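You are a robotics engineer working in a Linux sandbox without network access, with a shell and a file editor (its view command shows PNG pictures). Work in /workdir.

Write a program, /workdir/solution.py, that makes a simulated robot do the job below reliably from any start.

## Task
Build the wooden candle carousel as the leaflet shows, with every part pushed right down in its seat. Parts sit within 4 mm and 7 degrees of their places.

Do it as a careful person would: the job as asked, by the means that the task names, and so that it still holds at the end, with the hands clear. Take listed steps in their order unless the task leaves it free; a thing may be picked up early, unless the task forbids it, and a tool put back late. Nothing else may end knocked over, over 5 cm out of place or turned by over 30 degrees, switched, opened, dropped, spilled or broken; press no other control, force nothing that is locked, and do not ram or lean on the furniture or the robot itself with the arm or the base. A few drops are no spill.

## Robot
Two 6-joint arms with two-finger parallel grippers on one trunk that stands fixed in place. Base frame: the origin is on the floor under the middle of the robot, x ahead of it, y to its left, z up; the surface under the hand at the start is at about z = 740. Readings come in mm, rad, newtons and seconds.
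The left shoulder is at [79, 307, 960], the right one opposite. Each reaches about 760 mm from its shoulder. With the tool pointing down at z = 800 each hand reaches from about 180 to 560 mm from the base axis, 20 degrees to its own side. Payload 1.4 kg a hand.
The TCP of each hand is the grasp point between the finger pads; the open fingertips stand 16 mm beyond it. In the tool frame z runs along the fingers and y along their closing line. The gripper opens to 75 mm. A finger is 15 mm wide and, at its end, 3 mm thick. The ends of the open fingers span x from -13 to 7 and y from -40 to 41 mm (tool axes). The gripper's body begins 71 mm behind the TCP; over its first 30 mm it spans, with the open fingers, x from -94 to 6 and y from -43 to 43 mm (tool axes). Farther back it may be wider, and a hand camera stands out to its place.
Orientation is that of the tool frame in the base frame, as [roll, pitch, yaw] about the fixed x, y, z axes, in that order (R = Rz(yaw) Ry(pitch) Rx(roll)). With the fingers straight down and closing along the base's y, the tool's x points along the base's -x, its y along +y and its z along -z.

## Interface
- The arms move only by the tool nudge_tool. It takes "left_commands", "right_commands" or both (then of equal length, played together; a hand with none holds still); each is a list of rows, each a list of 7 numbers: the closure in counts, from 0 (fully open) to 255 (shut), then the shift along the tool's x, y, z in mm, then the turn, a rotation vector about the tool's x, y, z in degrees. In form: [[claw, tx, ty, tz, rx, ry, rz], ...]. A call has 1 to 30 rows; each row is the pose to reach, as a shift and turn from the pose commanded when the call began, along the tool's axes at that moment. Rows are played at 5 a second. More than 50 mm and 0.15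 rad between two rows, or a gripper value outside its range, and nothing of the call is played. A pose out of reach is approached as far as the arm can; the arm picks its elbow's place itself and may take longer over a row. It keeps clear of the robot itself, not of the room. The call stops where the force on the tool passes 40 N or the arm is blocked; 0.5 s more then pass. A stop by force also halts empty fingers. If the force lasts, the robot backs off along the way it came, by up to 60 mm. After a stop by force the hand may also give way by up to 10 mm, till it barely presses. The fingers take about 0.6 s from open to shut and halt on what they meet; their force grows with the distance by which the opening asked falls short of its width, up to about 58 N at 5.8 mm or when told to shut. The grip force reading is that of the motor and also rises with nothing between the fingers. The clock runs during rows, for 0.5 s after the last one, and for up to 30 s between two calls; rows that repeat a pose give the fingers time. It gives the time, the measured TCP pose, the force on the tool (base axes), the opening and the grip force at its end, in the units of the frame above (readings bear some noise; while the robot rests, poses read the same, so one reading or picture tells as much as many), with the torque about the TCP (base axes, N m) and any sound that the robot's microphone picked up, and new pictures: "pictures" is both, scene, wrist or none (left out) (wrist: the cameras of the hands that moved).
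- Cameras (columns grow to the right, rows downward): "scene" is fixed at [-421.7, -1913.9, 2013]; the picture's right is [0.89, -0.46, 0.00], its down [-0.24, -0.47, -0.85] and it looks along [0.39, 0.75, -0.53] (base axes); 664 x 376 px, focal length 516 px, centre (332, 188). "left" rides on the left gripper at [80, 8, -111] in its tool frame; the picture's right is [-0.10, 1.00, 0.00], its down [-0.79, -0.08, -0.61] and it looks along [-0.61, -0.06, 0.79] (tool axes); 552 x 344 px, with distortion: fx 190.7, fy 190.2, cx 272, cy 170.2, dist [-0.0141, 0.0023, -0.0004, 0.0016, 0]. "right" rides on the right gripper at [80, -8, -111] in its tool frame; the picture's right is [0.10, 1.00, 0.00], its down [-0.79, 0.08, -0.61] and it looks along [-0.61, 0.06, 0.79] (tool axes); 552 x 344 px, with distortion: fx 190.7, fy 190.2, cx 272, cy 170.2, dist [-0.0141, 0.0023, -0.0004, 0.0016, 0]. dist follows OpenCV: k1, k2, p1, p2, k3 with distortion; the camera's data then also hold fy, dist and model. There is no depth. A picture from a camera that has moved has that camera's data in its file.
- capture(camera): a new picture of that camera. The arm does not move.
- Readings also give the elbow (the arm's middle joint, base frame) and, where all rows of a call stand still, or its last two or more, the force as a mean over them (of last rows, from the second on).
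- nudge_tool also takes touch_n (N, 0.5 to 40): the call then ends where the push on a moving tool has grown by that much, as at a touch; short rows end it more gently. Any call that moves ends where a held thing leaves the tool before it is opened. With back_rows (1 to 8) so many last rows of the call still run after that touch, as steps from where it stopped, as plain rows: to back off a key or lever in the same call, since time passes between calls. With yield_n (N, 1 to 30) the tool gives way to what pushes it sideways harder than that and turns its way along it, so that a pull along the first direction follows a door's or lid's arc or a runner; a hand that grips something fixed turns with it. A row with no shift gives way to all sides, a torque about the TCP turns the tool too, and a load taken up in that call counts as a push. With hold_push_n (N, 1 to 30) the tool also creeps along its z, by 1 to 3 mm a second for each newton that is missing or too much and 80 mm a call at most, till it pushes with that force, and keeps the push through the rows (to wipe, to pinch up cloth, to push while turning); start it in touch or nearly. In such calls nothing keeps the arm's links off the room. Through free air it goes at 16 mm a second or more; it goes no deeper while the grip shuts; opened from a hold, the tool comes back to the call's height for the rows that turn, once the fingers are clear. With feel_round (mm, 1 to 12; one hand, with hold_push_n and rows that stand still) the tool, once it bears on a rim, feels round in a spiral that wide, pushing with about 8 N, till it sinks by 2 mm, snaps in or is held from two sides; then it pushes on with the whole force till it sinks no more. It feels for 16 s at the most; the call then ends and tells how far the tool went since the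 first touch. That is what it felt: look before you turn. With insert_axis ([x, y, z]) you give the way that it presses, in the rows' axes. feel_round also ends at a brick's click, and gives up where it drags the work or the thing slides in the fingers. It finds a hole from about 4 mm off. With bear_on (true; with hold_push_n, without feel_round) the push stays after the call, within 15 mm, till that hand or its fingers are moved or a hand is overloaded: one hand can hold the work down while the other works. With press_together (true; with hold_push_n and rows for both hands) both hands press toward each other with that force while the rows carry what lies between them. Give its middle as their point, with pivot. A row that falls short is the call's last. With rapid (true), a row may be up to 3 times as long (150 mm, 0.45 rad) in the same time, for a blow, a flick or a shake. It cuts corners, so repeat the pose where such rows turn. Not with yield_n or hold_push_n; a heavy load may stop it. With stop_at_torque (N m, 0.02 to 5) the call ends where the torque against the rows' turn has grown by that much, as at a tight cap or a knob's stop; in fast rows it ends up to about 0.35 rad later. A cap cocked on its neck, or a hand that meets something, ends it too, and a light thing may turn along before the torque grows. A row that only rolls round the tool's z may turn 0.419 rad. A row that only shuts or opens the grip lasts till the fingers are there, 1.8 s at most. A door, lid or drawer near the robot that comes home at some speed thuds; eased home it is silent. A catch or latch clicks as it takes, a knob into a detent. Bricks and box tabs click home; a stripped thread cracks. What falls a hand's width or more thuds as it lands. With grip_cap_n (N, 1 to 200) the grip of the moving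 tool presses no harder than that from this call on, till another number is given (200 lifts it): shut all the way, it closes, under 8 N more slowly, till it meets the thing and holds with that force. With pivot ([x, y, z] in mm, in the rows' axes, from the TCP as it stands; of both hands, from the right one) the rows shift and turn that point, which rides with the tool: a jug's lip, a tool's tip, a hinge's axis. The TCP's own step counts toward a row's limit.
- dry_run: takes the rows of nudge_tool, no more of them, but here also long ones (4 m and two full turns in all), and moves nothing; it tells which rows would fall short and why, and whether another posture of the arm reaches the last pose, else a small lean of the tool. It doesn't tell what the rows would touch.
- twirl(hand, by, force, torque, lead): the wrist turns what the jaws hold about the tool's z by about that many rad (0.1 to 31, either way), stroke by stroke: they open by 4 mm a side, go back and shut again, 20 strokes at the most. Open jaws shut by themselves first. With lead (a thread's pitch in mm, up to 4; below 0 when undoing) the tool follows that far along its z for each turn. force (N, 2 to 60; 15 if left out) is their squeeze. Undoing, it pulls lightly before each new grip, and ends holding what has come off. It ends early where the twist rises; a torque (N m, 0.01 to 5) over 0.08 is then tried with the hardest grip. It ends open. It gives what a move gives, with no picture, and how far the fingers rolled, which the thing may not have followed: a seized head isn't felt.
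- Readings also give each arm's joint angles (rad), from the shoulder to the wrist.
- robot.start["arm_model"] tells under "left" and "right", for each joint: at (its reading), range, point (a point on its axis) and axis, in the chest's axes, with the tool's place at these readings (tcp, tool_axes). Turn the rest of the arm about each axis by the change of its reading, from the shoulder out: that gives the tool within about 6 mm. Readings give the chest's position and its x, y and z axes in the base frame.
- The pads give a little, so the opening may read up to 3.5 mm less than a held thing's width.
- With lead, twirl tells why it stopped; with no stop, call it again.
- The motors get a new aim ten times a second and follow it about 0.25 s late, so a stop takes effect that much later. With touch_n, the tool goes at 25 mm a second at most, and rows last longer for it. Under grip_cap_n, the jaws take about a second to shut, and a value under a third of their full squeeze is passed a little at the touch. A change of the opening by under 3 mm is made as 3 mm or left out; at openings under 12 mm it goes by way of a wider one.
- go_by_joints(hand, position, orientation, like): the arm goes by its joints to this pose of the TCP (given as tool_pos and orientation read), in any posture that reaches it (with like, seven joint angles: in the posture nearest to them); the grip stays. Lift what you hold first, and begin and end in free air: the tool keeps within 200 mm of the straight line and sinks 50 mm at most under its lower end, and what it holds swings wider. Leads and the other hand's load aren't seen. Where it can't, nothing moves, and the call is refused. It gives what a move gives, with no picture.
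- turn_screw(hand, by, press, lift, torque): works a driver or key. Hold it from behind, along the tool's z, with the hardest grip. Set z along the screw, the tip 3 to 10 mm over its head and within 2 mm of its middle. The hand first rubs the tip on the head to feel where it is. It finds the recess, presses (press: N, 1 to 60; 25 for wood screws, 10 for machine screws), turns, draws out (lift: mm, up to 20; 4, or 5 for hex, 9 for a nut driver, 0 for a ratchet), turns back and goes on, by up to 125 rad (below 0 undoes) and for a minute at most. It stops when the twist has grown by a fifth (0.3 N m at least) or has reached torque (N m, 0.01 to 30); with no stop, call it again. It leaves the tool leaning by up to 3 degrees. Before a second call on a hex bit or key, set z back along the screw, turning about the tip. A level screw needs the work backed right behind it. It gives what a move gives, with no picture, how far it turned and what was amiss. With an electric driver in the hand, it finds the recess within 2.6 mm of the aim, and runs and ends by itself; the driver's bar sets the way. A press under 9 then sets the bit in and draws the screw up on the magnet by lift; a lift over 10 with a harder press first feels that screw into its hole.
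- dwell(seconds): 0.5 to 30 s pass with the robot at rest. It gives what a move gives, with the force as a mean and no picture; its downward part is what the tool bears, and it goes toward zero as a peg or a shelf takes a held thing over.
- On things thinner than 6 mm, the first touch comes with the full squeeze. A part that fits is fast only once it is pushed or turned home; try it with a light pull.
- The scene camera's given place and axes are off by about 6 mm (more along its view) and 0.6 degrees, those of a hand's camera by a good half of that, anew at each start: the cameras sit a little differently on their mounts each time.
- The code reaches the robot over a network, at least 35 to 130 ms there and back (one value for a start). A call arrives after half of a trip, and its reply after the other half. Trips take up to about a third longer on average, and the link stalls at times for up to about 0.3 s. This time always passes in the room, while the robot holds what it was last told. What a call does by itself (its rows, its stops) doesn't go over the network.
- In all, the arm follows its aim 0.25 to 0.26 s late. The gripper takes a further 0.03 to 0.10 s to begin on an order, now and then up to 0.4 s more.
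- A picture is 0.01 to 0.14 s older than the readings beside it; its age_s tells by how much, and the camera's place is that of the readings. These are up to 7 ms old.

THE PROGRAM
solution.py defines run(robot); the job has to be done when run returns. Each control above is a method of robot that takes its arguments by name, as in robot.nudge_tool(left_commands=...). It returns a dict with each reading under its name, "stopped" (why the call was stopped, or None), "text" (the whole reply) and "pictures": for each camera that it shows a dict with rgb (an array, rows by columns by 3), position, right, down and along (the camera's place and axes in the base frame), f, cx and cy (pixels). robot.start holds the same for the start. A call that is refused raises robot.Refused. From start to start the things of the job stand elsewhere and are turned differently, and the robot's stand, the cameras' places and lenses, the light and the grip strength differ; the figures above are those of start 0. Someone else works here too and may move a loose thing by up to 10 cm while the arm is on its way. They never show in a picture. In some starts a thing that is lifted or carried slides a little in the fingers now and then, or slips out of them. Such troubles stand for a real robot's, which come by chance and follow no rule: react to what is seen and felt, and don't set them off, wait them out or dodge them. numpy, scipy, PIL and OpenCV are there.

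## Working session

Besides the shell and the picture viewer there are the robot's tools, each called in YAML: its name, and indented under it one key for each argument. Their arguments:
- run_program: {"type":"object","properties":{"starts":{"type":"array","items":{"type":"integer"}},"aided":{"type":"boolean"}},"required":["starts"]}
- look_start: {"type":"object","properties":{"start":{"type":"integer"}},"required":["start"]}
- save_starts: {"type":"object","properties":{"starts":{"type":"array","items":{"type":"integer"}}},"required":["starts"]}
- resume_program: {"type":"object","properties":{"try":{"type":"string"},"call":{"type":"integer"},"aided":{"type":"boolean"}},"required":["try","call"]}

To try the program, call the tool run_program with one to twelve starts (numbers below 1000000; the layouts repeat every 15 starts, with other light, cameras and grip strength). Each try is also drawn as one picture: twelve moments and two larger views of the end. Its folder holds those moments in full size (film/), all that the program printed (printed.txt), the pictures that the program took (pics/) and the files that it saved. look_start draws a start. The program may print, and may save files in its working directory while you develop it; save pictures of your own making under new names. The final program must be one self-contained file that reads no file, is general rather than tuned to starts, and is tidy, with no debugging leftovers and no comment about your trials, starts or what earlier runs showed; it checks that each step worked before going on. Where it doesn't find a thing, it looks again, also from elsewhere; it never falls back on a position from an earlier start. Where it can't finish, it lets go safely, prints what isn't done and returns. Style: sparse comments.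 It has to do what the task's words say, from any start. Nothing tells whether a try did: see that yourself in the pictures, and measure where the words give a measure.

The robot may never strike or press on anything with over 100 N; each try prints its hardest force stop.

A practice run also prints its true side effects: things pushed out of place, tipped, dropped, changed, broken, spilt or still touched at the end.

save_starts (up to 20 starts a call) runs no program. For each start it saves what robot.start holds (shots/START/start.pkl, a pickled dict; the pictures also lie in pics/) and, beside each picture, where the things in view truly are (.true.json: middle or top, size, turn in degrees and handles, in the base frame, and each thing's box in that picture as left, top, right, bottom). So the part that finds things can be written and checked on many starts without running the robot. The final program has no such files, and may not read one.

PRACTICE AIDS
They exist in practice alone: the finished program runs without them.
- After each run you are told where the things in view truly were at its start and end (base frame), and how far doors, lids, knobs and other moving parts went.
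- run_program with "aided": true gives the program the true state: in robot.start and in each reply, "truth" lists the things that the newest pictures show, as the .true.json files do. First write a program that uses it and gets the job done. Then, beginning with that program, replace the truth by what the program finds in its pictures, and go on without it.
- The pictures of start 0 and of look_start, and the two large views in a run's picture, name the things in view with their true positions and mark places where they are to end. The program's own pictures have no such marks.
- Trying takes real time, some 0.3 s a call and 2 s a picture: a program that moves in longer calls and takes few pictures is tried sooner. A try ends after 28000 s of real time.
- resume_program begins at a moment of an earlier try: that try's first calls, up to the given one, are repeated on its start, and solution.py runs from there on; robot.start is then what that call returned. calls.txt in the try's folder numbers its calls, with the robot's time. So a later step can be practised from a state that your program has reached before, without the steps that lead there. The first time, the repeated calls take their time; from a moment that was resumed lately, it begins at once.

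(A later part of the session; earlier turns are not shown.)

```bash
cd /workdir; cat src/35_fit.py src/40_world.py src/45_room.py 
```

```text
# ---------------------------------------------------------------- fitting shapes to pictures

PROBES = np.arange(-5, 5.1, 0.5)
PICTURE_SPREAD = np.array([0.15, 0.15, 0.3])  # px: shift and swelling of one thing in one picture


class Outline:
    """The edges of a placed shape that a view shows, with the picture's edges near them."""

    def __init__(self, view, shape, T, others, spacing=2.5):
        eye = apply(inv(T), view.eye)
        rows = shape.outline(eye)
        P = apply(T, rows[:, :3])
        uv = view.project(P)
        along, out = (view.project(P + 0.1 * rows[:, k:k + 3] @ T[:3, :3].T) - uv for k in (3, 6))
        normal = unit(along[:, ::-1] * [1, -1])
        normal *= np.where((normal * out).sum(1) < 0, -1, 1)[:, None]
        k = np.nonzero(view.inside(uv, 5))[0]
        k = k[~shape.hides(eye, rows[k, :3])]
        k = k[np.unique(np.floor(np.c_[uv[k] / spacing, normal[k] * 1.4 + 0.5]) @ [1, 1e3, 1e6, 1e7], return_index=True)[1]]
        k = k[~hides(others, view.eye, P[k], 0.7) & ~hides(view.hand_bodies(), view.eye, P[k], 1.2)]
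        self.view, self.P, self.uv, self.normal = view, P[k], uv[k], normal[k]
        self.colour, self.kind = rows[k, 9].astype(int), rows[k, 10].astype(int)

    def measure(self):
        """Finds, along each normal, where the picture's edges lie and how well they suit."""
        grid = self.uv[:, None] + PROBES[:, None] * self.normal[:, None]
        along = 0.7 * self.normal[:, None, ::-1] * [1, -1]
        image = self.view.rgb.astype(np.float32)
        profile = sum(sample(image, grid + s * along, cv2.INTER_CUBIC) for s in (-1, 0, 1)) / 3
        change = profile[:, 2:] - profile[:, :-2]
        steep = norm(change)
        before, here, after = steep[:, :-2], steep[:, 1:-1], steep[:, 2:]
        self.places = PROBES[2:-2] + 0.25 * (after - before) / np.maximum(2 * here - before - after, 1e-6)
        self.merit = ((here > before) & (here >= after)) * here ** 2 / (here ** 2 + (0.08 * profile[:, 2:-2].mean(2) + 5) ** 2)
        inner = sample(self.view.colours, grid[:, 2:-2] - 1.5 * self.normal[:, None]) / 255
        own = np.take_along_axis(inner, self.colour[:, None, None], 2)[..., 0]
        light = np.pad(profile.mean(2) + 10, ((0, 0), (1, 1)), "edge")
        pale = ramp(light[:, :-6] / light[:, 6:], 1.15, 1.4) * (1 - inner[..., RED]) * (1 - inner[..., GREEN])
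        own = np.maximum(own, 0.75 * pale * np.isin(self.colour, (WOOD, WHITE))[:, None])
        darker = change[:, 1:-1].sum(2) < 0
        kind = self.kind[:, None]
        self.merit *= (0.25 + 0.75 * own) * np.where(kind == 1, darker, np.where(kind == 2, 0.5, 1))

    def nearest(self, shift, scale):
        weight = self.merit * (1 + ((self.places - shift[:, None]) / scale) ** 2) ** -2
        best, each = weight.argmax(1), np.arange(len(weight))
        return self.places[each, best], weight[each, best]


def align(shapes, expected, guesses, views, others, spread, rounds=2):
    """Fits the shapes' places and the cameras to the edges, from the guesses on.

    spread is the covariance of the shapes' twists (6 each) and the cameras' (9 each). Gives the
    places, the normal equations of these unknowns and, for each shape and view, how many edge
    points were looked for and how many found.
    """
    n, places = len(spread), list(guesses)
    change = np.zeros(n)
    for turn_ in range(rounds):
        terms = []
        for (i, shape), (j, view) in itertools.product(enumerate(shapes), enumerate(views)):
            around = others + [body for k, body in enumerate(zip(shapes, places)) if k != i]
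            o = Outline(view, shape, places[i], around)
            if len(o.P) < 6:
                continue
            o.measure()
            g, by_camera = view.slopes(o.P, o.normal)
            J = np.c_[g, np.cross(o.P - places[i][:3, 3], g), by_camera, o.normal, o.kind != 2]
            change[6 * i:6 * i + 6] = offset(places[i], expected[i])
            columns = np.r_[6 * i + np.arange(6), 6 * len(shapes) + 9 * j + np.arange(9)]
            terms.append((i, j, o, J, columns, J[:, :6] @ change[6 * i:6 * i + 6], np.zeros(3)))
        for scale in (3, 2.2, 1.6, 1.2, 1, 0.9)[3 * bool(turn_):]:
            H, g, seen = np.zeros((n, n)), np.zeros(n), np.zeros((len(shapes), len(views), 2))
            for i, j, o, J, columns, made, blur in terms:
                place, weight = o.nearest(J @ np.r_[change[columns], blur] - made, scale)
                seen[i, j] = (o.kind < 2).sum(), weight[o.kind < 2].sum()
                weight = weight / 0.5 ** 2
                Hk, gk = J.T @ (J * weight[:, None]), J.T @ (weight * (place + made))
                loose = np.linalg.inv(Hk[15:, 15:] + np.diag(PICTURE_SPREAD ** -2))
                blur[:] = loose @ (gk[15:] - Hk[15:, :15] @ change[columns])
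                H[np.ix_(columns, columns)] += Hk[:15, :15] - Hk[:15, 15:] @ loose @ Hk[15:, :15]
                g[columns] += gk[:15] - Hk[:15, 15:] @ loose @ gk[15:]
            change = spread @ np.linalg.solve(np.eye(n) + H @ spread, g)
        places = [moved(T, change[6 * i:6 * i + 6]) for i, T in enumerate(expected)]
    return places, H, g, seen


def likeness(outlines, T, trials, blur):
    """How well the pictures suit each of the trial places, for outlines that were drawn at T."""
    total, count = np.zeros(len(trials)), 1e-3
    for o in outlines:
        uv = o.view.project(apply(trials @ inv(T), o.P))
        nx, ny = o.normal.T
        edge = sample(o.view.edge_map(blur), uv)
        edge = np.maximum(edge[..., 0] * (nx * nx - ny * ny) + edge[..., 1] * 2 * nx * ny, 0)
        inner = sample(o.view.colours, uv - 1.3 * o.normal) / 255
        own = np.take_along_axis(inner, o.colour[None, :, None], 2)[..., 0]
        total += ((edge * (0.4 + 0.6 * own) + 0.25 * (own - inner[..., 4])) * (o.kind < 2)).sum(1)
        count += (o.kind < 2).sum()
    return total / count


def intrusion(part, places, solids):
    """How deep the part would lie in the table or in one of the solids."""
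    P = apply(places, coarse(part, 6)).astype(np.float32)
    depths = [-shape.gap(apply(inv(T), P)).min(-1) for shape, T in solids
              if norm(apply(T, shape.middle) - P.mean((0, 1))) < shape.radius + part.radius]
    return np.max(depths + [TABLE - apply(places, part.corners)[..., 2].min(-1)], 0)


def search(bodies, views, others, spread, blurs=(4, 2.5, 2.5, 1.5, 1.5, 0.8), solids=None):
    """Moves the bodies as one to where they suit the pictures best. spread is the covariance of the first one's twist."""
    origin = T = bodies[0][1]
    for blur in blurs:
        placed = [(shape, T @ inv(origin) @ at) for shape, at in bodies]
        outlines = [Outline(view, *body, others + placed[:k] + placed[k + 1:], 3 + 1.5 * np.sqrt(blur * body[0].radius / 30))
                    for view in views for k, body in enumerate(placed)]
        twists = RANDOM.multivariate_normal(np.zeros(6), spread, 300, check_valid="ignore")
        merit = likeness([o for o in outlines if len(o.P)], T, moved(T, twists), blur)
        if solids is not None:
            merit -= 0.02 * np.maximum(intrusion(bodies[0][0], moved(T, twists), solids) - 1.5, 0)
        best = twists[np.argsort(-merit)[:20]]
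        T, spread = moved(T, best[:6].mean(0)), 0.9 * np.cov(best.T) + 0.1 * spread
    return T


def agreement(seen):
    """The share of the edges that were found, for each shape."""
    return seen[..., 1].sum(-1) / (seen[..., 0].sum(-1) + 5)

# ---------------------------------------------------------------- what is where

ON_TABLE = np.array([4, 4, 0.3, 0.002, 0.002, 0.08])
PICTURE_AGE = np.array([0.05] * 3 + [3e-4] * 3 + [1e-4, 0.03, 0.03])


def carried(by):
    """The twist of a point that lies at this offset from the origin of a twisted body."""
    return np.block([[np.eye(3), -skew(by)], [np.zeros((3, 3)), np.eye(3)]])


class Thing:
    """A part and its place in its holder: the table (None), a hand or another thing."""

    def __init__(self, part, local, holder, first):
        self.part, self.local, self.holder, self.columns = part, local, holder, slice(first, first + 6)
        self.seat, self.width, self.least, self.failures, self.retries = None, None, 0.22, 0, 0

    @property
    def place(self):
        return self.local if self.holder is None else self.holder.place @ self.local

    @property
    def body(self):
        return self.part, self.place

    @property
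    def middle(self):
        return apply(self.place, self.part.middle)

    @property
    def lies(self):
        return abs(self.place[2, 2]) < 0.9

    @property
    def holders(self):
        return self.holder.holders + [self.holder] if isinstance(self.holder, Thing) else []

    def rides_on(self, other):
        return self is other or other in self.holders


class World:
    """A Kalman filter over both arms' errors and the places of all things."""

    def __init__(self, arms, covariance):
        self.arms, self.P, self.things = arms, covariance, []
        self.postures = [arm.q for arm in arms]
        self.clutter = np.zeros((0, 3))

    def add(self, part, place):
        self.things.append(Thing(part, place, None, len(self.P)))
        self.P = np.pad(self.P, (0, 6))
        return self.things[-1]

    def all(self, part):
        return [t for t in self.things if t.part is part]

    def bodies(self, but=()):
        return [t.body for t in self.things if t not in but]

    def loosen(self, thing, spread, about=None):
        """Lets the thing have shifted and turned by so much, along its holder's axes."""
        A = carried(np.zeros(3) if about is None else -thing.local[:3, :3] @ about) * spread
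        self.P[thing.columns, thing.columns] += A @ A.T

    def put(self, thing, local, spread, holder=None):
        thing.local, thing.holder = local, holder
        self.P[thing.columns], self.P[:, thing.columns] = 0, 0
        self.loosen(thing, spread)

    def refresh(self):
        """What was left over of an arm's errors fades as its posture changes."""
        for k, arm in enumerate(self.arms):
            change = norm(arm.q - self.postures[k])
            if change > 0.002:
                kept, rows = 0.92 * np.exp(-(change / 0.4) ** 2), np.arange(REST.start, REST.stop) + k * ERRORS
                arm.error[REST] *= kept
                self.P[rows] *= kept
                self.P[:, rows] *= kept
                self.P[rows, rows] += (1 - kept ** 2) * ERROR_SPREAD[REST] ** 2
                self.postures[k] = arm.q

    def jacobian(self, node):
        J = np.zeros((6, len(self.P)))
        if isinstance(node, Thing):
            outer = np.eye(4) if node.holder is None else node.holder.place
            J = carried(outer[:3, :3] @ node.local[:3, 3]) @ self.jacobian(node.holder)
            J[:, node.columns] += np.kron(np.eye(2), outer[:3, :3])
        elif node is not None:
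            J[:, self.arms.index(node) * ERRORS + np.arange(ERRORS)] = node.error_jacobian(node.q, node.play, False)
        return J

    def relative(self, thing, holder):
        """The thing's place in the holder's frame, and its Jacobian."""
        outer = np.eye(4) if holder is None else holder.place
        J = self.jacobian(thing) - carried(thing.place[:3, 3] - outer[:3, 3]) @ self.jacobian(holder)
        return inv(outer) @ thing.place, np.kron(np.eye(2), outer[:3, :3].T) @ J

    def doubt(self, thing, holder=None, at=np.zeros(3)):
        """Standard deviations of a point of the thing and of its turn, in the holder's frame."""
        self.refresh()
        local, J = self.relative(thing, holder)
        J = carried(local[:3, :3] @ at) @ J
        return np.sqrt(np.maximum(np.diag(J @ self.P @ J.T), 0))

    def hand_over(self, thing, holder):
        self.refresh()
        thing.local, J = self.relative(thing, holder)
        thing.holder = holder
        self.P[thing.columns] = J @ self.P
        self.P[:, thing.columns] = self.P @ J.T

    def update(self, M, H, g, noise=0):
        """Takes in normal equations about M times the state."""
        PM = self.P @ M.T
        gain = np.linalg.solve((np.eye(len(M)) + H @ (M @ PM + noise)).T, PM.T).T
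        step = gain @ g
        self.P -= gain @ H @ PM.T
        self.P = (self.P + self.P.T) / 2
        for k, arm in enumerate(self.arms):
            arm.error += step[k * ERRORS:(k + 1) * ERRORS]
        for thing in self.things:
            thing.local = moved(thing.local, step[thing.columns])

    def pin(self, thing, holder, local, spread):
        """Takes in that the thing lies at this place in the holder's frame."""
        self.refresh()
        now, J = self.relative(thing, holder)
        weights = np.asarray(spread, float) ** -2
        self.update(J, np.diag(weights), weights * offset(local, now))

    def fit(self, things, views, guesses=None):
        """Fits things to views without taking the result in."""
        self.refresh()
        rows, noise = [self.jacobian(t) for t in things], np.zeros((6 * len(things) + 9 * len(views),) * 2)
        for j, view in enumerate(views):
            current = norm(view.q - view.chain.q) < 0.002
            if current:
                view.rest = view.chain.error[REST].copy()
            view.update()
            J, k = view.jacobian(), slice(6 * len(things) + 9 * j, 6 * len(things) + 9 * j + 9)
            noise[k, k] = np.diag(PICTURE_AGE ** 2)
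            if not current:
                noise[k, k] += (J[:, REST] * ERROR_SPREAD[REST] ** 2) @ J[:, REST].T
                J[:, REST] = 0
            first = self.arms.index(view.chain) * ERRORS
            rows.append(np.pad(J, ((0, 0), (first, len(self.P) - first - ERRORS))))
        M, expected = np.concatenate(rows), [t.place for t in things]
        places, H, g, seen = align([t.part for t in things], expected, guesses or expected, views,
                                   self.bodies(things), M @ self.P @ M.T + noise)
        return places, seen, (M, H, g, noise)

# ---------------------------------------------------------------- free room

def ball(centre, radius):
    return Round([(0.6 * radius, -radius), (radius, -0.4 * radius), (radius, 0.4 * radius), (0.6 * radius, radius)]).corners + centre


BODY = Shape([box((-95, 6.5), (-43, 43), (-92, -62)), box((-97, -60), (-25, 25), (-111, -90)),
              Round([(30, -205), (30, -90)], at=(-45, 0)), box((-20, 70), (-12, 12), (-129, -119)), Block(CAMERA.corners[:8])])
BODY_TIPS = np.concatenate([CAMERA.corners[:8], PALM.corners[:8], ring(30, 20) * 30 + [-45, 0, -205]])
FINGERTIPS = np.array([(6.5, 0, 16), (-5, 0, 16), (-13, 0, 2), (-32, 0, -18)])
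CHEST = Shape([box((-60, 160), (-440, 440), (700, 872)), box((-60, 30), (-70, 70), (872, 1400))]
              + [Round([(58, 872), (58, 990), (30, 1025)], at=(60, y)) for y in (-300, 300)])


def links(arm, Q):
    """The arm between its elbow and its hand as rods: two ends and a radius."""
    P, axes, T = arm.frames(Q)
    across = axes[..., 3, :] * 15
    return [(P[..., 2, :], P[..., 3, :], 45), (P[..., 3, :] - across, P[..., 3, :] + across, 42),
            (P[..., 3, :], apply(T, arm.wrist) + axes[..., 4, :] * -65, 38)]


def parked(arm):
    return arm.ik(pose([290, 510 * arm.sign, 1040]) @ aimed(0.7 * arm.sign, 0.3))[0]


@functools.cache
def arm_cloud(arm):
    """Points that lie well around the parked arm."""
    q = parked(arm)
    rods = links(arm, q) + [(*arm.frames(q)[0][1:3], 50)] + [(*apply(arm.fk(q), [[x, 0, -120], [0, 0, 0]]), 45) for x in (-60, 70)]
    return thinned(np.concatenate([ball(p, r + 30) for a, b, r in rods for p in between(a, b, 25)]), 20)


def near_box(P, corners, margin):
    return P[((P > corners.min(0) - margin) & (P < corners.max(0) + margin)).all(1)]


def least_gap(shape, T, P, opening=None):
    """For each place of the shape, the least gap to the points. With opening, of a pair of fingers."""
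    least = np.full(len(T), FAR)
    P = near_box(P, T[:, :3, 3], norm(shape.middle) + shape.radius + FAR + OPEN / 2) if len(T) else P
    for k in range(0, len(T), 16):
        some = T[k:k + 16]
        centres = apply(some, shape.middle * [1, opening is None, 1])
        half = 0 if opening is None else np.broadcast_to(opening, len(T))[k:k + 16, None] / 2
        near = near_box(P, centres, shape.radius + FAR + np.max(half))
        if len(near):
            back = inv(some).astype(np.float32)
            X = near @ back[:, :3, :3].swapaxes(1, 2) + back[:, None, :3, 3]
            if opening is not None:
                X[..., 1] = abs(X[..., 1]) - half
            least[k:k + 16] = shape.gap(X).min(1)
    return least


class Room:
    """What an arm has to keep clear of, as points."""

    def __init__(self, world, arm, but=(), spacing=2.5):
        self.arm = arm
        bodies = [t.body for t in world.things if t not in but and not isinstance(t.holder, Arm)]
        self.points = np.concatenate([apply(T, coarse(shape, spacing)) for shape, T in bodies]
                                     + [world.clutter, arm_cloud(arm.other)]).astype(np.float32)
        self.tall = cKDTree(thinned(self.points[self.points[:, 2] > TABLE + 15], 12))

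    def around(self, centre, radius):
        nearby = copy.copy(self)
        nearby.points = self.points[norm(self.points - centre) < radius]
        return nearby

    @staticmethod
    def fingertips(T, opening):
        """How high the fingers stay over the table."""
        return T[:, 2, 3] + (T[:, 2, :3] @ FINGERTIPS.T).min(-1) - abs(T[:, 2, 1]) * (opening / 2 + 3) - TABLE

    def fingers(self, T, opening, table=True):
        return np.minimum(least_gap(FINGER, T, self.points, opening), self.fingertips(T, opening) if table else FAR)

    def body(self, T):
        tips = apply(T, BODY_TIPS)
        return np.min([least_gap(BODY, T, self.points), tips[..., 2].min(-1) - TABLE, CHEST.distance(tips).min(-1)], 0)

    def links(self, Q):
        rods = links(self.arm, Q)
        P = [(a + t * (b - a), r) for (a, b, r), count in zip(rods, (7, 2, 3)) for t in np.linspace(0, 1, count)]
        P, radius = np.array([p for p, _ in P]), np.array([r for _, r in P])[:, None]
        gaps = np.minimum(self.tall.query(P, distance_upper_bound=45 + FAR)[0], P[..., 2] - TABLE)
        gaps[-3:] = np.minimum(gaps[-3:], CHEST.distance(P[-3:]))
        return (gaps - radius).min(0)

    def load(self, part, T):
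        return np.minimum(least_gap(part, T, self.points), apply(T, part.corners)[..., 2].min(-1) - TABLE)

    def gaps(self, Q, opening, held=None):
        """The least gap of the arm, its hand and what it holds, at each of these motor angles."""
        T = self.arm.hand(Q)
        gaps = [self.fingers(T, opening), self.body(T), self.links(Q)]
        return np.min(gaps + ([self.load(held.part, T @ held.local)] if held else []), 0)

    def way(self, start, goal, opening, held, margin=22):
        """Corners of a free way between two postures. Near its ends it may be as tight as they are."""
        arm, ends = self.arm, np.array([start, goal])
        tight, spots = self.gaps(ends, opening, held), arm.fk(ends)

        def free(a, b):
            Q = np.linspace(a, b, int(abs(b - a).max() / 0.03) + 2)
            for some in (Q[3::6], Q):
                if len(some):
                    T = arm.fk(some)
                    away = norm(offset(T[:, None], spots) * [1, 1, 1, 100, 100, 100])
                    need = np.minimum((np.minimum(tight - 2, 6) + 0.12 * away).min(1), margin)
                    if (T[:, 2, 3] > 1200).any() or (self.gaps(some, opening, held) < need).any():
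                        return False
            return True

        if free(start, goal):
            return [start, goal]
        trees = [[start]], [[goal]]
        for k in range(160):
            grown, other = trees[k % 2], trees[1 - k % 2]
            chain = grown[RANDOM.integers(len(grown)) if k > 12 else 0]
            far = arm.fk(chain[-1] + RANDOM.uniform(0, 0.1 + 0.6 * (k > 5)) * (other[0][0] - chain[-1]))
            inward = unit((arm.points[0] - far[:3, 3]) * [1, 1, 0])
            far = moved(far, np.r_[UP * RANDOM.uniform(30, 200) + inward * RANDOM.uniform(0, 120) * (k % 4 > 1), 0, 0, 0]
                        + RANDOM.normal(size=6) * [1, 1, 0, 0.01, 0.01, 0.01] * min(k, 40))
            q, room = arm.ik(far)
            if room < 0.05 or not free(chain[-1], q):
                continue
            grown.append(chain + [q])
            for rest in sorted(other, key=lambda c: norm(c[-1] - q) + norm(np.diff(c, axis=0)).sum())[:3]:
                if free(q, rest[-1]):
                    corners = grown[-1] + rest[::-1]
                    return shortened(corners[::-1] if k % 2 else corners, free)
        return None


def shortened(corners, free):
    k = 1
    while k < len(corners) - 1:
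        if free(corners[k - 1], corners[k + 1]):
            del corners[k]
        else:
            k += 1
    return corners


@functools.cache
def coarse(shape, spacing):
    return thinned(shape.surface, spacing * (1.6 if shape.radius > 95 else 1))
```

```bash
cd /workdir; cat src/50_grasps.py src/55_plan.py src/60_survey.py src/64_move.py
```

```text
# ---------------------------------------------------------------- grasps

BACK = pose([0, 0, -35])
ALL_ROUND = np.arange(0, 360, 7.5)


def pinches(centres, closings, depths, cost=0.0, tilts=ALL_ROUND):
    """Tool poses with the pads at these depths on the centres, and their costs."""
    y = unit(closings)
    z = unit(np.cross(y, np.where(abs(y[:, 2:]) > 0.9, EX, UP)))
    frames = pose(R=np.stack([np.cross(y, z), y, z], -1))[:, None] @ turn(EY, (90 - np.array(tilts)) * DEG)
    G = np.array([pose(c) @ frames @ pose([(d - 8) / -6, 0, -d]) for d in depths for c in centres]).reshape(-1, 4, 4)
    return G, np.repeat(cost + 0.012 * np.maximum(np.array(depths) - 4, 0) ** 2, len(G) // len(depths))


def about(axis, first, rolls, leans=(0,)):
    """Both senses of the directions that first takes when it leans toward axis and rolls about it."""
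    near = np.concatenate([rotation(np.outer(rolls, axis) * DEG) @ (first * np.cos(a * DEG) + axis * np.sin(a * DEG))
                           for a in leans])
    return np.r_[near, -near]


def rod(heights, depths, cost=0.0, leans=(0,), tilts=ALL_ROUND):
    return pinches(np.outer(heights, UP), about(UP, EY, range(0, 180, 15), leans), depths, cost, tilts)


def bar(xs, z, closings, depths, cost=0.0):
    return pinches([(x, 0, z) for x in xs], closings, depths, cost)


def grasp_families(part):
    """The grasps that are fit for seating the part, and those that will only carry it."""
    square, askew = np.array([EY, -EY]), (-14, 14)
    if part is CROSSBAR:
        return ([bar((-58, -46, -34, -22, 22, 34, 46, 58), 8, square, (8, 10, 12))],
                [bar((-58, -30, 30, 58), 7, about(EX, EY, range(-20, 21, 10), (-12, 0, 12)), (7, 9, 11, 13), 1)])
    if part is VANE:
        return ([bar((13, 17), 7.5, square, (7, 10))],
                [bar((10, 20), 6.35, about(EX, EY, range(0, 180, 15), (-15, 0, 15)), (4, 9, 12), 1),
                 bar([60], 7.35, about(EX, BLADE[:3, 1], [0], (-10, 0, 10)), (12, 14), 3),
                 bar((60, 76), 7.35, about(EX, BLADE[:3, 2], [0]), (4, 10), 2)])
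    if part is HUB:
        return [rod((22, 24), (10, 12))], [rod([33.4], (4, 10), 1, (-25, 0, 25)), rod([7.5], (9, 12), 1)]
    if part is TURNTABLE:
        return [rod((19, 21, 23), (8, 10, 12), tilts=(55.5, 57, 58.5, 60))], [rod((19, 22), (8, 11))]
    if part is TREE:
        return [rod([29.5], (5, 9)), rod([44.5], (5, 9), 0.7)], [rod([28.5], (6, 11), 1.5, askew)]
    if part is BASE:
        return [rod([29], (9, 11))], []
    heights = {SPINDLE: (110, 130, 150), PILLAR: (62, 78, 94), CANDLE: (38, 46, 54)}[part]
    return [rod(heights, (1, 7, 13))], [rod([part.middle[2]], (7, 13), 1.5, askew)]


def opening_for(width):
    return np.minimum(width + 18, OPEN)


def cheapest(cost, count, scatter=1.0):
    k = np.nonzero(np.isfinite(cost))[0]
    return k[np.argsort(cost[k] + scatter * RANDOM.normal(size=len(k)))[:count]]


def penalty(x, least, ample):
    return np.where(x < least, np.inf, 2 * (np.maximum(ample - x, 0) / (ample - least)) ** 2)


def stretch(arm, T, least):
    """What it would cost the arm to reach T, were there nothing but the table."""
    cost = np.full(T.shape[:-2], np.inf)
    k = (norm(T[..., :2, 3] - arm.points[0, :2]) < 790) & (T[..., 2, 2] < 0.3)
    k[k] = (T[k][:, 2, :3] @ BODY_TIPS.T).min(-1) + T[k][:, 2, 3] > TABLE + 5
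    k[k] = arm.ik(T[k])[1] > least - 0.15
    q, slack = arm.solve(T[k])
    cost[k] = penalty(slack, least, 0.3) + 0.5 * (q[:, 4] - np.pi / 2) ** 2 + 0.15 * q[:, 5] ** 2
    return cost


def crowding(room, T, opening, lift, grace=0.0):
    """What it costs to be at T between the things in the room, to back off from there and to rise by lift."""
    cost = np.where(room.fingertips(T, opening) < 1 - grace, np.inf, 0)
    for poses in (T, T @ BACK, shifted(T, UP * lift)):
        k = np.isfinite(cost)
        q, slack = room.arm.solve(poses[k])
        tight = penalty(room.fingers(poses[k], opening[k], False), 1 - grace, 6)
        tight += penalty(np.minimum(room.body(poses[k]), room.links(q)), 5 - grace, 20)
        cost[k] = np.where(slack < 0.025 - 0.01 * grace, np.inf, np.maximum(cost[k], tight))
    return cost


@functools.cache
class Grasps:
    """All grasps of a part, as tool poses in its frame."""

    def __init__(self, part):
        exact, rough = grasp_families(part)
        self.part = part
        self.poses, self.cost = (np.concatenate(c) for c in zip(*exact, *rough))
        self.exact = np.arange(len(self.cost)) < sum(len(cost) for _, cost in exact)
        self.width = np.full(len(self.cost), np.nan)

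    def squeeze(self, k):
        """Centres the jaws on the part, measures their width and rules out grasps that bear badly."""
        points = np.r_[self.part.surface, self.part.edges[:, :3]].astype(np.float32)
        k = k[np.isnan(self.width[k])]
        for some in np.array_split(np.sort(k), len(k) // 64 + 1) if len(k) else ():
            G = self.poses[some]
            x, y, z = np.moveaxis(apply(inv(G), near_box(points, G[:, :3, 3], 60)), -1, 0)
            outside = np.max([x - 6.5, z - 16, 0.8 * (np.minimum(-5 + 0.57 * (z - 16), -13 + 0.95 * (z - 2)) - x)], 0)
            firm, touched = (np.stack([np.where(on_pad, s * y, -99).max(1) for s in (1, -1)], -1)
                             for on_pad in ((outside < -2) & (z > -18), outside < 1.2))
            G, width = G @ pose(np.outer(firm @ [0.5, -0.5], EY)), firm.sum(1)
            good = ((touched - firm).max(1) < 1.8) & (width > 2) & (width < OPEN - 10)
            good &= least_gap(BODY, G, coarse(self.part, 5)) > 6
            for depth in (0, -12, -24):
                good[good] = least_gap(FINGER, G[good] @ pose([0, 0, depth]), coarse(self.part, 2.5),
                                       opening_for(width[good])) > 2.5
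            self.poses[some], self.width[some], self.cost[some] = G, width, np.where(good, self.cost[some], np.inf)

    def at(self, room, place, exact, lift):
        """The grasps with which the arm can take the part from this place, and their costs."""
        T = place @ self.poses
        cost = np.where((self.exact | (not exact)) & (room.fingertips(T, 20) > 0), self.cost, np.inf)
        cost[np.isfinite(cost)] += stretch(room.arm, T[np.isfinite(cost)], 0.03)
        k = cheapest(cost, 1500, 1.5)
        self.squeeze(k)
        k = k[np.isfinite(self.cost[k])][:700]
        cost = cost[k] + crowding(room.around(place[:3, 3], 380), place @ self.poses[k], opening_for(self.width[k]), lift)
        return k[np.isfinite(cost)], cost[np.isfinite(cost)]

    def pairs(self, room, k, cost, goals, goal_cost, lift, least):
        """The costs of bringing the part to each goal with each of these grasps."""
        T = goals @ self.poses[k, None]
        rough = (cost[:, None] + goal_cost + stretch(room.arm, T, least)).ravel()
        total, tried = np.full(len(rough), np.inf), cheapest(rough, 4000, 1.2)
        for some in np.split(tried, range(800, len(tried), 800)):
            some = some[np.argsort(some % len(goals))]
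            total[some] = rough[some] + crowding(room, T.reshape(-1, 4, 4)[some], opening_for(self.width[k[some // len(goals)]]), lift)
            if np.isfinite(total).sum() > 60:
                break
        return total.reshape(len(k), len(goals))

# ---------------------------------------------------------------- plans

def put_downs(part):
    """Ways to set a part on the table: as it is let go, as it comes to lie, and a cost."""
    if part is VANE:
        lies = resting(part, ON_BLADE)
        return [(resting(part, ON_BLADE + t * (ON_SIDE - ON_BLADE), 8 * t), lies, 2 * t) for t in (0, 0.35, 0.6)]
    ways = [(UP, 0)] * (part not in (PILLAR, SPINDLE)) + [(LYING.get(part), 1)] * (part in LYING)
    return [(resting(part, up), resting(part, up), cost) for up, cost in ways]


class Plan:
    """One arm takes a thing with one grasp to one of some goals."""

    def __init__(self, arm=None, grasps=None, k=None, goal=None, index=None, cost=np.inf):
        self.arm, self.goal, self.index, self.cost = arm, goal, index, cost
        if arm:
            self.k, self.grasp, self.width = k, grasps.poses[k], grasps.width[k]


def carry_plan(rooms, part, place, goals, goal_cost, exact, rise, lift):
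    """The best way to bring the part from its place to one of the goals in one go."""
    grasps, best = Grasps(part), Plan()
    for room in rooms:
        if not (norm(goals[:, :2, 3] - room.arm.points[0, :2]) < 760).any():
            continue
        k, cost = grasps.at(room, place, exact, rise)
        cost = cost + (seating_cost(part, grasps.poses[k]) if exact else 0)
        some = cheapest(cost, max(40000 // len(goals), 60), 1.5)
        total = grasps.pairs(room, k[some], cost[some], goals, goal_cost, lift, 0.1 if exact else 0.04)
        if total.size and total.min() < best.cost:
            i, j = np.unravel_index(total.argmin(), total.shape)
            best = Plan(room.arm, grasps, k[some[i]], goals[j], j, total.min())
    return best


def seating_cost(part, G):
    """The hand's camera should see the end that goes in, and the grip should be near it."""
    tip = apply(inv(G), TIPS.get(part, np.zeros(3)))
    sight = np.arctan2(80 - tip[:, 0], 111 + tip[:, 2]) / DEG
    tilt = np.arctan2(-G[:, 2, 0], -G[:, 2, 2]) / DEG
    return 3 * ramp(-sight, -6, 2) + 0.012 * norm(tip) + ramp(abs(tilt - 42), 12, 45) * 2


TIPS = {VANE: np.array([0, 0, -14.0])}


def seating_grasps(room, part, goals, goal_cost, lift):
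    """Some of the best grasps with which the arm could seat the part, and their costs."""
    grasps = Grasps(part)
    cost = np.where(grasps.exact, grasps.cost + seating_cost(part, grasps.poses), np.inf)
    k = cheapest(cost, 700, 2)
    grasps.squeeze(k)
    k = k[np.isfinite(grasps.cost[k])][:max(40000 // len(goals), 60)]
    cost = grasps.pairs(room, k, cost[k], goals, goal_cost, lift, 0.1).min(1)
    best = cheapest(cost, 50)
    return k[best], cost[best]


def free_spots(room, part, count):
    """Random places on the table where the part would lie clear of all things: as let go, as lying, cost."""
    ways = put_downs(part)
    way = RANDOM.integers(len(ways), size=count)
    spot = pose(np.c_[RANDOM.uniform(230, 620, count), RANDOM.uniform(-640, 640, count), np.zeros(count)])
    spot = spot[np.argsort(spot[:, 1, 3])] @ turn(UP, RANDOM.uniform(0, 2 * np.pi, count))
    let_go, lying, cost = (np.array(c)[way] for c in zip(*ways))
    raised = room.around(np.array([430, 0, TABLE]), 900)
    raised.points = thinned(raised.points[raised.points[:, 2] < TABLE + 200] * [1, 1, 0], 6) + UP * (TABLE + 8)
    cost = cost + penalty(least_gap(part, spot @ lying, raised.points), 12, FAR)
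    k = np.isfinite(cost)
    return (spot @ let_go)[k], (spot @ lying)[k], cost[k]


def fetch_plan(rooms, part, place, goals, goal_cost, rise, lift):
    """The best way to set the part down where a grasp that can seat it will be at hand."""
    grasps = Grasps(part)
    let_go, lying, cost = free_spots(rooms[0], part, 3000)
    onward = np.full(len(cost), 25.0)
    for room in rooms:
        k, seating = seating_grasps(room, part, goals, goal_cost, lift)
        if len(k):
            T = lying[:, None] @ grasps.poses[k]
            total = seating + stretch(room.arm, T, 0.1)
            tried = np.argsort(total, 1)[:, :3]
            good = cheapest(np.take_along_axis(total, tried, 1)[:, -1], 400)
            for j in tried.T:
                good = np.sort(good)
                more = crowding(room, T[good, j[good]], opening_for(grasps.width[k[j[good]]]), 30)
                onward[good] = np.minimum(onward[good], total[good, j[good]] + more)
            onward = np.minimum(onward, 12 + abs(norm(lying[:, :2, 3] - room.arm.points[0, :2]) - 340) / 25)
    cost = cost + onward + norm(lying[:, :3, 3] - place[:3, 3]) / 400
    best = np.union1d(cheapest(cost, 250), cheapest(cost, 150, 8))
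    plan = carry_plan(rooms, part, place, let_go[best], cost[best], False, rise, 30)
    plan.lying = lying[best[plan.index]] if plan.arm else None
    return plan

# ---------------------------------------------------------------- survey

# From the shoulder, outward positive: azimuth, radius, height, tilt, lean, roll.
SURVEY = [(48, 480, 1015, 32, 0, 95), (22, 530, 1010, 41, 12, 105), (-6, 520, 1030, 39, -12, 100), (-34, 540, 1015, 42, 5, 90),
          (-55, 380, 1020, 18, 0, 20), (-30, 290, 1015, 4, -14, -45), (-8, 400, 1070, 28, 10, 0), (12, 240, 1010, -2, 0, 25),
          (45, 320, 1030, 12, 16, -20), (30, 500, 1020, 36, -8, -90), (0, 540, 1010, 41, 10, -105), (-28, 500, 1040, 38, -10, -100),
          (-48, 520, 1015, 38, 0, -80)]


def survey_poses(arm):
    poses = []
    for azimuth, radius, height, tilt, lean, roll in SURVEY:
        azimuth, lean, roll = np.array([azimuth, lean, roll]) * arm.sign * DEG
        spot = [*arm.points[0, :2] + radius * np.array([np.cos(azimuth), np.sin(azimuth)]), height]
        poses.append(pose(spot) @ aimed(azimuth, tilt * DEG) @ turn(EX, lean) @ turn(UP, roll))
    return np.array(poses)


def survey(arms):
    """Pictures of the table from well above all things, one arm at a time."""
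    views = [arm.view() for arm in arms]
    for arm in arms:
        arm.move(arm.path([arm.q, parked(arm)], 40))
    for arm in arms:
        for q in arm.solve(survey_poses(arm))[0]:
            arm.move(arm.path([arm.q, q], 40))
            views.append(arm.view())
        arm.move(arm.path([arm.q, parked(arm)], 40))
    return views


# ---------------------------------------------------------------- moving about

VANTAGES = (55, 45), (20, 65), (80, 15), (0, 45), (45, 0), (15, 15)


class Trouble(Exception):
    """Something isn't as planned, and the step has to be planned anew."""


class Mover:
    """Moves one arm at a time between the things, while the other one is parked."""

    def __init__(self, arms, world):
        self.arms, self.world = arms, world

    def held(self, arm):
        return next((t for t in self.world.things if t.holder is arm), None)

    def rooms(self, but=()):
        return [Room(self.world, arm, but) for arm in self.arms]

    def go(self, arm, q):
        way = Room(self.world, arm, spacing=5).way(arm.q, q, arm.opening, self.held(arm))
        if way is None:
            raise Trouble("no free way")
        arm.move(arm.path(way, 32))

    def park(self, arm):
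        if norm(arm.q - parked(arm)) > 0.12:
            self.go(arm, parked(arm))

    def travel(self, arm, T):
        q, slack = arm.solve(T, 2)
        if slack < 0.01:
            raise Trouble("out of reach")
        self.park(arm.other)
        self.go(arm, q)

    def vantage(self, arm, T, opening):
        """A free pose behind and above T."""
        poses = np.array([shifted(T @ pose([0, 0, -back]), UP * up) for back, up in VANTAGES])
        Q, slack = arm.solve(poses)
        room = Room(self.world, arm, spacing=5)
        gaps = np.minimum(*(room.gaps(Q, width, self.held(arm)) for width in (arm.opening, opening)))
        return poses[np.argmax(np.minimum(gaps, 15) - 99 * (slack < 0.05))]

    def viewpoint(self, arm, point, bearing, floor):
        """A free pose, no lower than floor, from which the hand's camera sees the point past the fingers."""
        n = 8000
        heading = np.arctan2(*(point - arm.points[0])[1::-1]) + bearing + RANDOM.normal(0, 0.3, n)
        slope, distance = RANDOM.uniform(0.5, 1.4, n), RANDOM.uniform(170, 480, n)
        T = (aimed(heading + RANDOM.normal(0, 0.35, n), RANDOM.uniform(-0.4, 1.1, n))
             @ turn(EX, RANDOM.normal(0, 0.3, n)) @ turn(UP, RANDOM.normal(0, 0.4, n)))
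        ray = np.c_[np.cos(heading) * np.cos(slope), np.sin(heading) * np.cos(slope), -np.sin(slope)]
        T[:, :3, 3] = point - ray * distance[:, None] - T[:, :3, :3] @ arm.mount()[:3, 3]
        x, y, z = apply(inv(T @ arm.mount()), point).T
        Q, slack = arm.solve(T)
        good = (abs(x) < 0.7 * z) & (abs(y + 0.38 * z) < 0.14 * z) & (slack > 0.12) & (T[:, 2, 3] > floor) & (T[:, 2, 3] < 1150)
        k = cheapest(np.where(good, distance / 100 + 2 * abs(slope - 1), np.inf), 40, 0.1)
        k = k[Room(self.world, arm, spacing=5).gaps(Q[k], arm.opening, self.held(arm)) > 20] if len(k) else k
        return T[k[0]] if len(k) else None

    def get_clear(self, arm):
        """Moves the hand a little, the way that leaves it most room."""
        room, held = Room(self.world, arm, spacing=5), self.held(arm)
        if room.gaps(arm.q[None], arm.opening, held)[0] < 12:
            back = -arm.place[:3, 2]
            ways = [arm.solve(shifted(arm.place, np.outer([4, 10, 20, 35], d))) for d in (UP, unit(UP + back), back)]
            merit = [room.gaps(Q, arm.opening, held).clip(max=12).sum() - 99 * (slack.min() < 0.01) for Q, slack in ways]
            if max(merit) > -99:
                arm.move(list(ways[np.argmax(merit)][0]))
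```

```bash
cd /workdir; cat src/66_look.py src/70_handle.py
```

```text
# ---------------------------------------------------------------- keeping things in sight

IN_HAND = np.array([2.5, 0.5, 2.5, 0.05, 0.15, 0.05])
SWAY = {HUB: (3, 3, 1, 0.02, 0.02, 0.25), TURNTABLE: (0.7, 0.7, 0.7, 0.012, 0.012, 0.25), CROSSBAR: (3, 3, 0.5, 0.01, 0.01, 0.02),
        SPINDLE: (0, 0, 0, 0.012, 0.012, 0), PILLAR: (0, 0, 0, 0.015, 0.015, 0), VANE: (0.5, 0.5, 0.5, 0.02, 0.02, 0.04)}
CLEARLY_SEEN = {VANE: 0.48, CROSSBAR: 0.48, HUB: 0.45}


def sway(thing):
    """How far a thing may shift and turn unnoticed in its holder, and about which of its points."""
    part = thing.part
    if isinstance(thing.holder, Arm):
        return IN_HAND, inv(thing.local)[:3, 3]
    if thing.holder is None:
        return (np.array([4, 4, 2.5, 0.15, 0.15, 0.07]) if part is VANE else leeway(part) * [1, 1, 1, 1, 1, part.turns or thing.lies]), part.middle
    return np.array(SWAY.get(part, (0.5, 0.5, 0.5, 0.02, 0.02, 0))), None


class Watcher(Mover):
    """Keeps the world in step with the pictures."""

    def rate(self, views, things):
        """The share of the things' edges that the views bear out, how many they show, and the fit."""
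        _, seen, fit = self.world.fit(things, views)
        return agreement(seen.reshape(1, -1, 2))[0] * EASE.get(things[0].part, 1), seen[..., 0].sum(), fit

    def track(self, views, thing, spread, about, starts):
        """Searches about these places in its holder for one that suits the thing and its riders better."""
        world, arm = self.world, views[-1].chain
        group = [thing] + [t for t in world.things if t.holder is thing][:6]
        best = self.rate(views, group)[0] + 0.04, thing.local, world.P.copy()
        world.loosen(thing, spread, about)
        for start in starts:
            thing.local = start
            J = np.kron(np.eye(2), arm.place[:3, :3]) @ world.relative(thing, arm)[1]
            T = search([t.body for t in group], views, world.bodies(group), J @ world.P @ J.T)
            thing.local = start @ inv(thing.place) @ T
            best = max(best, (self.rate(views, group)[0], thing.local, world.P), key=lambda b: b[0])
        _, thing.local, world.P = best

    def see(self, views, things):
        """Takes in the views. Gives, for each thing in sight, the share of its edges that they bear out."""
        scores = {}
        for thing in sorted(things, key=lambda t: (len(t.holders), -t.part.radius)):
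            spread, about = sway(thing)
            restless = thing.seat is not None and thing.part in (HUB, TURNTABLE, SPINDLE, CROSSBAR)
            self.world.loosen(thing, spread * (0.3 if restless else 0.1), about)
            score, shown, fit = self.rate(views, [thing])
            if shown < 25 or any(scores.get(h, 1) < h.least for h in thing.holders):
                continue
            held = isinstance(thing.holder, Arm)
            for wider, limit in ((1, 1 if held or restless else 0.5), (3, 0.4 * (held or restless) + 0.3 * (thing.holder is None))):
                if score < limit:
                    self.track(views, thing, spread * wider, about, [thing.local])
                    score, shown, fit = self.rate(views, [thing])
            if score > 0.25:
                self.world.update(*fit)
            if score > 0.25 or shown > 40:
                scores[thing] = score
        #D self.seen(views, scores)
        return scores

    def check(self, arm, point, focus=None, guides=None):
        """Looks at the guides or at all things about the point, and finds again what isn't there."""
        if guides is None:
            guides = [t for t in self.world.things if norm((t.middle - point)[:2]) < t.part.radius + 90]
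        things = [t for t in self.world.things if t in guides or t is focus or t.holder is arm]
        views, posture = [arm.view()], [a.q for a in self.arms]
        scores = self.see(views, things)
        strict = CLEARLY_SEEN.get(focus and focus.part, 0.3) * bool(focus and focus.holder is None) / 0.22
        lost = [t for t in scores if scores[t] < t.least * max(strict * (t is focus), 1)]
        gone = False
        for thing in lost:
            if thing.holder is not arm and thing in self.world.things:
                gone |= self.look_for(thing, list(views), [t for t in lost if t.holder is None])
                thing.least *= 0.6
        if gone or any(norm(a.q - q) > 0.01 for a, q in zip(self.arms, posture)):
            raise Trouble("a thing had to be looked for")
        return scores

    def view_of(self, point, k, floor):
        """A picture of the point from one of several sides."""
        arms = sorted(self.arms, key=lambda arm: norm(arm.points[0] - point))
        for arm in arms[::-1] if k % 3 == 0 else arms:
            T = self.viewpoint(arm, point, 0.6 * (-1) ** k, floor)
            if T is not None:
                with contextlib.suppress(Trouble):
                    self.travel(arm, T)
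                    return arm.view()
        return self.arms[k % 2].view()

    def look_for(self, thing, views, unsure=(), reach=130, fallen=False):
        """Finds a thing that isn't where it was thought to be, or else forgets it. Tells whether it had moved."""
        world, part, centre = self.world, thing.part, thing.middle
        group = [t for t in world.things if t.rides_on(thing)]
        floor = max(apply(t.place, t.part.corners)[:, 2].max() for t in group) + 50
        #D note("look for", part.name, centre)
        for k, enough in enumerate((0.58, 0.52, 0.45, 0.38)):
            if k:
                views.append(self.view_of(centre, k, max(floor, TABLE + 110)))
                scores = {} if fallen else self.see(views[-1:], thing.holders + [thing])
                for holder in thing.holders:
                    if scores.get(holder, 1) < holder.least:
                        return self.look_for(holder, views, unsure)
                if scores.get(thing, 0) > enough - 0.15 * bool(thing.holder):
                    return False
            if views and (thing.holder is None or k > 1):
                known = world.bodies(group + list(unsure))
                relief = Relief(views, centre[:2] - reach - part.radius, centre[:2] + reach + part.radius)
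                for body in known:
                    relief.erase(*body)
                for T, score in find(relief, part, 1, known, centre, reach):
                    #D note("  found", k, round(score, 2), apply(T, part.middle))
                    if score > enough:
                        if len(group) > 1 and T[:3, 0] @ thing.place[:3, 0] < 0:
                            T = T @ turn(UP, np.pi)
                        self.lay(thing, T)
                        self.see(views[-1:], group)
                        return True
        #D note("  forgotten")
        world.things = [t for t in world.things if t not in group]
        return True

    def lay(self, thing, T):
        """Takes in that the thing lies loose here."""
        world, (store, seats) = self.world, STORED.get(thing.part, (None, ()))
        thing.seat = None
        world.put(thing, T, sway(Thing(thing.part, T, None, 0))[0] * [1, 1, 0.6, 0.5, 0.5, 1])
        for holder in world.all(store):
            if T[2, 2] > 0.99 and any(norm((holder.place @ seat - T)[:3, 3]) < 4 for seat in seats):
                world.put(thing, inv(holder.place) @ T, SEATED * [1, 1, 1, 1, 1, thing.part.turns], holder)
        if len(world.clutter):
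            near = cKDTree(apply(T, coarse(thing.part, 4))[:, :2]).query(world.clutter[:, :2], distance_upper_bound=15)[0] < 15
            world.clutter = world.clutter[~near | (world.clutter[:, 2] > TABLE + 45)]

    def take_stock(self, views):
        """Adds the parts of the kit that aren't yet known, and all else on the table as clutter."""
        world = self.world
        for part, T, _ in find_kit(views, world.bodies(), {p: count - len(world.all(p)) for p, count in KIT.items()}):
            self.lay(world.add(part, T), T)
        world.clutter = find_clutter(views, world.bodies())

    def search_table(self):
        """Looks over the whole table once more, from other places."""
        views = []
        for arm in self.arms:
            poses = moved(survey_poses(arm), RANDOM.normal(size=(len(SURVEY), 6)) * [20, 20, 5, 0.05, 0.05, 0.15])
            Q, slack = arm.solve(poses)
            for T in poses[(slack > 0.05) & (Room(self.world, arm, spacing=5).gaps(Q, arm.opening, self.held(arm)) > 15)]:
                with contextlib.suppress(Trouble):
                    self.travel(arm, T)
                    views.append(arm.view())
        for thing in self.world.things[::-1]:
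            if thing.holder is None and examine(*thing.body, views, self.world.bodies([thing]), leeway(thing.part))[1] < 0.25:
                self.world.things = [t for t in self.world.things if not t.rides_on(thing)]
        self.take_stock(views)


# ---------------------------------------------------------------- handling

GRIP = {TREE: 20, CANDLE: 25, VANE: 50}


def squared(thing, opening):
    """The thing's place in the hand once the pads have turned it to lie flat between them."""
    R, part, centre = thing.local[:3, :3], thing.part, inv(thing.local)[:3, 3]
    if part is VANE and centre[0] > 35 or part is HUB:
        return thing.local
    if part.turns in (1, 2) and part is not BASE:
        face = R[:, 2] if (10.4 < opening < 13.5 if part is VANE else opening < 18) else R[:, 1]
        before, after = face, EY * np.sign(face[1])
    else:
        before, after = R[:, 2], unit(R[:, 2] * [1, 0, 1])
    return turn(unit(np.cross(before, after)), np.arccos(np.clip(before @ after, -1, 1))) @ thing.local


class Handler(Watcher):
    """Takes things, sets them down and turns them."""

    def approach(self, arm, T, point, focus=None, opening=None):
        """Goes near T, and looks whether all is still as it was."""
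        opening = arm.opening if opening is None else opening
        self.travel(arm, self.vantage(arm, T, opening))
        if abs(opening - arm.opening) > 1:
            arm.grip(opening)
        self.check(arm, point, focus)

    def grasp(self, plan, thing, force, rise=0):
        """Closes the fingers on the thing."""
        arm, planned, opening = plan.arm, thing.place, opening_for(plan.width)
        #D note("grasp", thing.part.name, show(plan, thing))
        for near in (False, True):
            if near:
                self.travel(arm, thing.place @ plan.grasp @ BACK)
                self.check(arm, thing.middle, thing)
            else:
                self.approach(arm, planned @ plan.grasp @ BACK, thing.middle, thing, opening)
            T = thing.place @ plan.grasp
            if (norm(offset(thing.place, planned) * [1, 1, 1, 50, 50, 50]) > 15
                    or crowding(Room(self.world, arm, [thing]), T[None], np.array([opening - 1]), rise, 1.5)[0] == np.inf):
                raise Trouble("the grasp doesn't suit")
        for depth, step in ((-7, 12), (0, 3)):
            arm.move(arm.line(T @ pose([0, 0, depth]), step))
            arm.home_in(ORIGIN, apply(T, [0, 0, depth]), 0, 0.7)
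        #D note("  at grasp", offset(inv(thing.place) @ arm.place, plan.grasp) * [1, 1, 1, 57, 57, 57])
        arm.grip(0, force, 6)
        #D note("  width", arm.opening, "of", round(plan.width, 1))
        if arm.opening < 0.5 * plan.width - 1.5 or arm.opening > plan.width + 7:
            self.let_go(arm, opening)
            self.world.loosen(thing, *sway(thing))
            raise Trouble("the fingers missed")

    def let_go(self, arm, opening):
        arm.relax()
        arm.grip(opening, None, 2)
        arm.move(arm.line(arm.place @ BACK, 10))

    def take(self, plan, thing, rise):
        """Takes the thing, lifts it and sees how it lies in the hand."""
        arm, world = plan.arm, self.world
        self.grasp(plan, thing, GRIP.get(thing.part, 42), rise)
        world.hand_over(thing, arm)
        thing.seat, thing.width, thing.taken_from = None, arm.opening, thing.place
        as_it_lay = shifted(thing.local, -EY * apply(thing.local, plan.grasp[:3, 3])[1])
        thing.local = as_it_lay
        thing.local = squared(thing, arm.opening)
        askew = norm(offset(thing.local, as_it_lay)[3:])
        world.loosen(thing, [1, 0.3, 1, 0.04, 0.04, 0.04] + askew * np.array([3, 0, 3, 0.1, 0.3, 0.1]), plan.grasp[:3, 3])
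        if rise:
            arm.move(arm.line(shifted(arm.place, UP * rise), 10))
        views = [arm.view()]
        if askew > 0.1:
            self.track(views, thing, *sway(thing), [thing.local, as_it_lay])
        score = self.see(views, [thing]).get(thing, 1)
        #D note("  in hand", offset(inv(thing.local), plan.grasp) * [1, 1, 1, 57, 57, 57], arm.opening)
        if score < 0.25 or arm.opening < thing.width - 5:
            raise Trouble("the thing isn't in the hand as it should be")

    def goal_costs(self, arm, thing, goals, lift, least):
        """What it costs to bring the thing, as it lies in the hand, to each of the goals."""
        T = goals @ inv(thing.local)
        cost = stretch(arm, T, least)
        k = np.nonzero(np.isfinite(cost))[0]
        cost[k] += crowding(Room(self.world, arm), T[k], np.full(len(k), opening_for(thing.width)), lift, 1)
        return cost

    def set_down(self, arm, thing, wish=None):
        """Sets the thing on a free spot of the table, if it can on the one that the plan wishes."""
        part, world = thing.part, self.world
        spots = free_spots(Room(world, arm), part, 1500)
        as_held = turn(UP, RANDOM.uniform(-1, 1, len(spots[0]))) @ pose(R=thing.place[:3, :3]) @ pose(-part.middle)
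        tips = np.r_[part.corners, apply(inv(thing.local), np.r_[FINGERTIPS + EY * 22, FINGERTIPS - EY * 22] + UP * 3)]
        as_held = shifted(as_held, apply(spots[1], part.middle) * [1, 1, 0] + UP * (TABLE + 1 - apply(as_held[0], tips)[:, 2].min()))
        let_go, lying, cost = (np.concatenate(c) for c in zip(spots, (as_held, as_held, spots[2] + 8)))
        cost += norm((let_go - (wish.goal if wish else thing.place))[:, :2, 3]) / 80
        if wish:
            let_go, lying, cost = np.r_[[wish.goal], let_go], np.r_[[wish.lying], lying], np.r_[-4, cost]
        cost += self.goal_costs(arm, thing, let_go, 25, 0.03)
        if not np.isfinite(cost).any():
            raise Trouble("no place to set it down")
        let_go, lying = let_go[cost.argmin()], lying[cost.argmin()]
        #D note("set down", part.name, let_go[:3, 3], round(cost.min(), 1))
        self.approach(arm, shifted(let_go, UP * 25) @ inv(thing.local), let_go[:3, 3])
        self.travel(arm, shifted(let_go, UP * 25) @ inv(thing.local))
        T = let_go @ inv(thing.local)
        T = shifted(T, UP * max(0, 1 - Room.fingertips(T[None], opening_for(thing.width))[0]))
        arm.move(arm.line(shifted(T, UP * 5), 8))
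        arm.lower(ORIGIN, T[2, 3] - 0.5, 3)
        self.lay(thing, shifted(lying, (thing.place - let_go)[:3, 3] * [1, 1, 0]))
        self.let_go(arm, opening_for(thing.width))
        self.check(arm, thing.middle, thing)

    def spin(self, wheel, handle, angle):
        """Turns the turntable or the hub, by as much of the angle as one swing allows."""
        grasps, riders = Grasps(handle.part), [t for t in self.world.things if t.rides_on(wheel)]
        for swing in np.clip(angle, -1.3, 1.3) * np.array([1, 0.6, 0.3]):
            best, stages = Plan(), handle.place @ turn(UP, swing * np.array([0.33, 0.67, 1]))
            for room, bare in zip(self.rooms([handle]), self.rooms([handle] + riders)):
                k, cost = grasps.at(room, handle.place, False, 0)
                cost += np.where((abs(grasps.poses[k, 2, 1]) < 0.01) & (grasps.width[k] < 20), 0, np.inf)
                cost += stretch(room.arm, stages[:, None] @ grasps.poses[k], 0.05).max(0)
                some = cheapest(cost, 100)
                k, cost = k[some], cost[some]
                cost += np.max([crowding(bare, T @ grasps.poses[k], opening_for(grasps.width[k]), 0) for T in stages], 0)
                if len(k) and cost.min() < best.cost:
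                    best = Plan(room.arm, grasps, k[cost.argmin()], stages[-1], 0, cost.min())
            if best.arm:
                break
        else:
            raise Trouble("no way to turn it")
        arm, before = best.arm, wheel.local
        self.grasp(best, handle, 15)
        turns = turn(UP, np.linspace(0, swing, int(abs(swing) / 0.08) + 2)[1:])
        axis = pose(apply(handle.place, [0, 0, best.grasp[2, 3]]))
        arm.move(list(arm.solve(axis @ turns @ inv(axis) @ arm.place, 2)[0]))
        wheel.local = before @ turns[-1]
        self.let_go(arm, opening_for(best.width))
        self.world.loosen(wheel, [0, 0, 0, 0, 0, 0.1])
        views = [arm.view()]
        self.track(views, wheel, *sway(wheel), before @ turn(UP, swing * np.array([1, 0.6, 1.4, 0.2])))
        self.see(views, [handle] + riders)
        #D note("  spun", round(swing / DEG), offset(wheel.local, before) * [1, 1, 1, 57, 57, 57])
```

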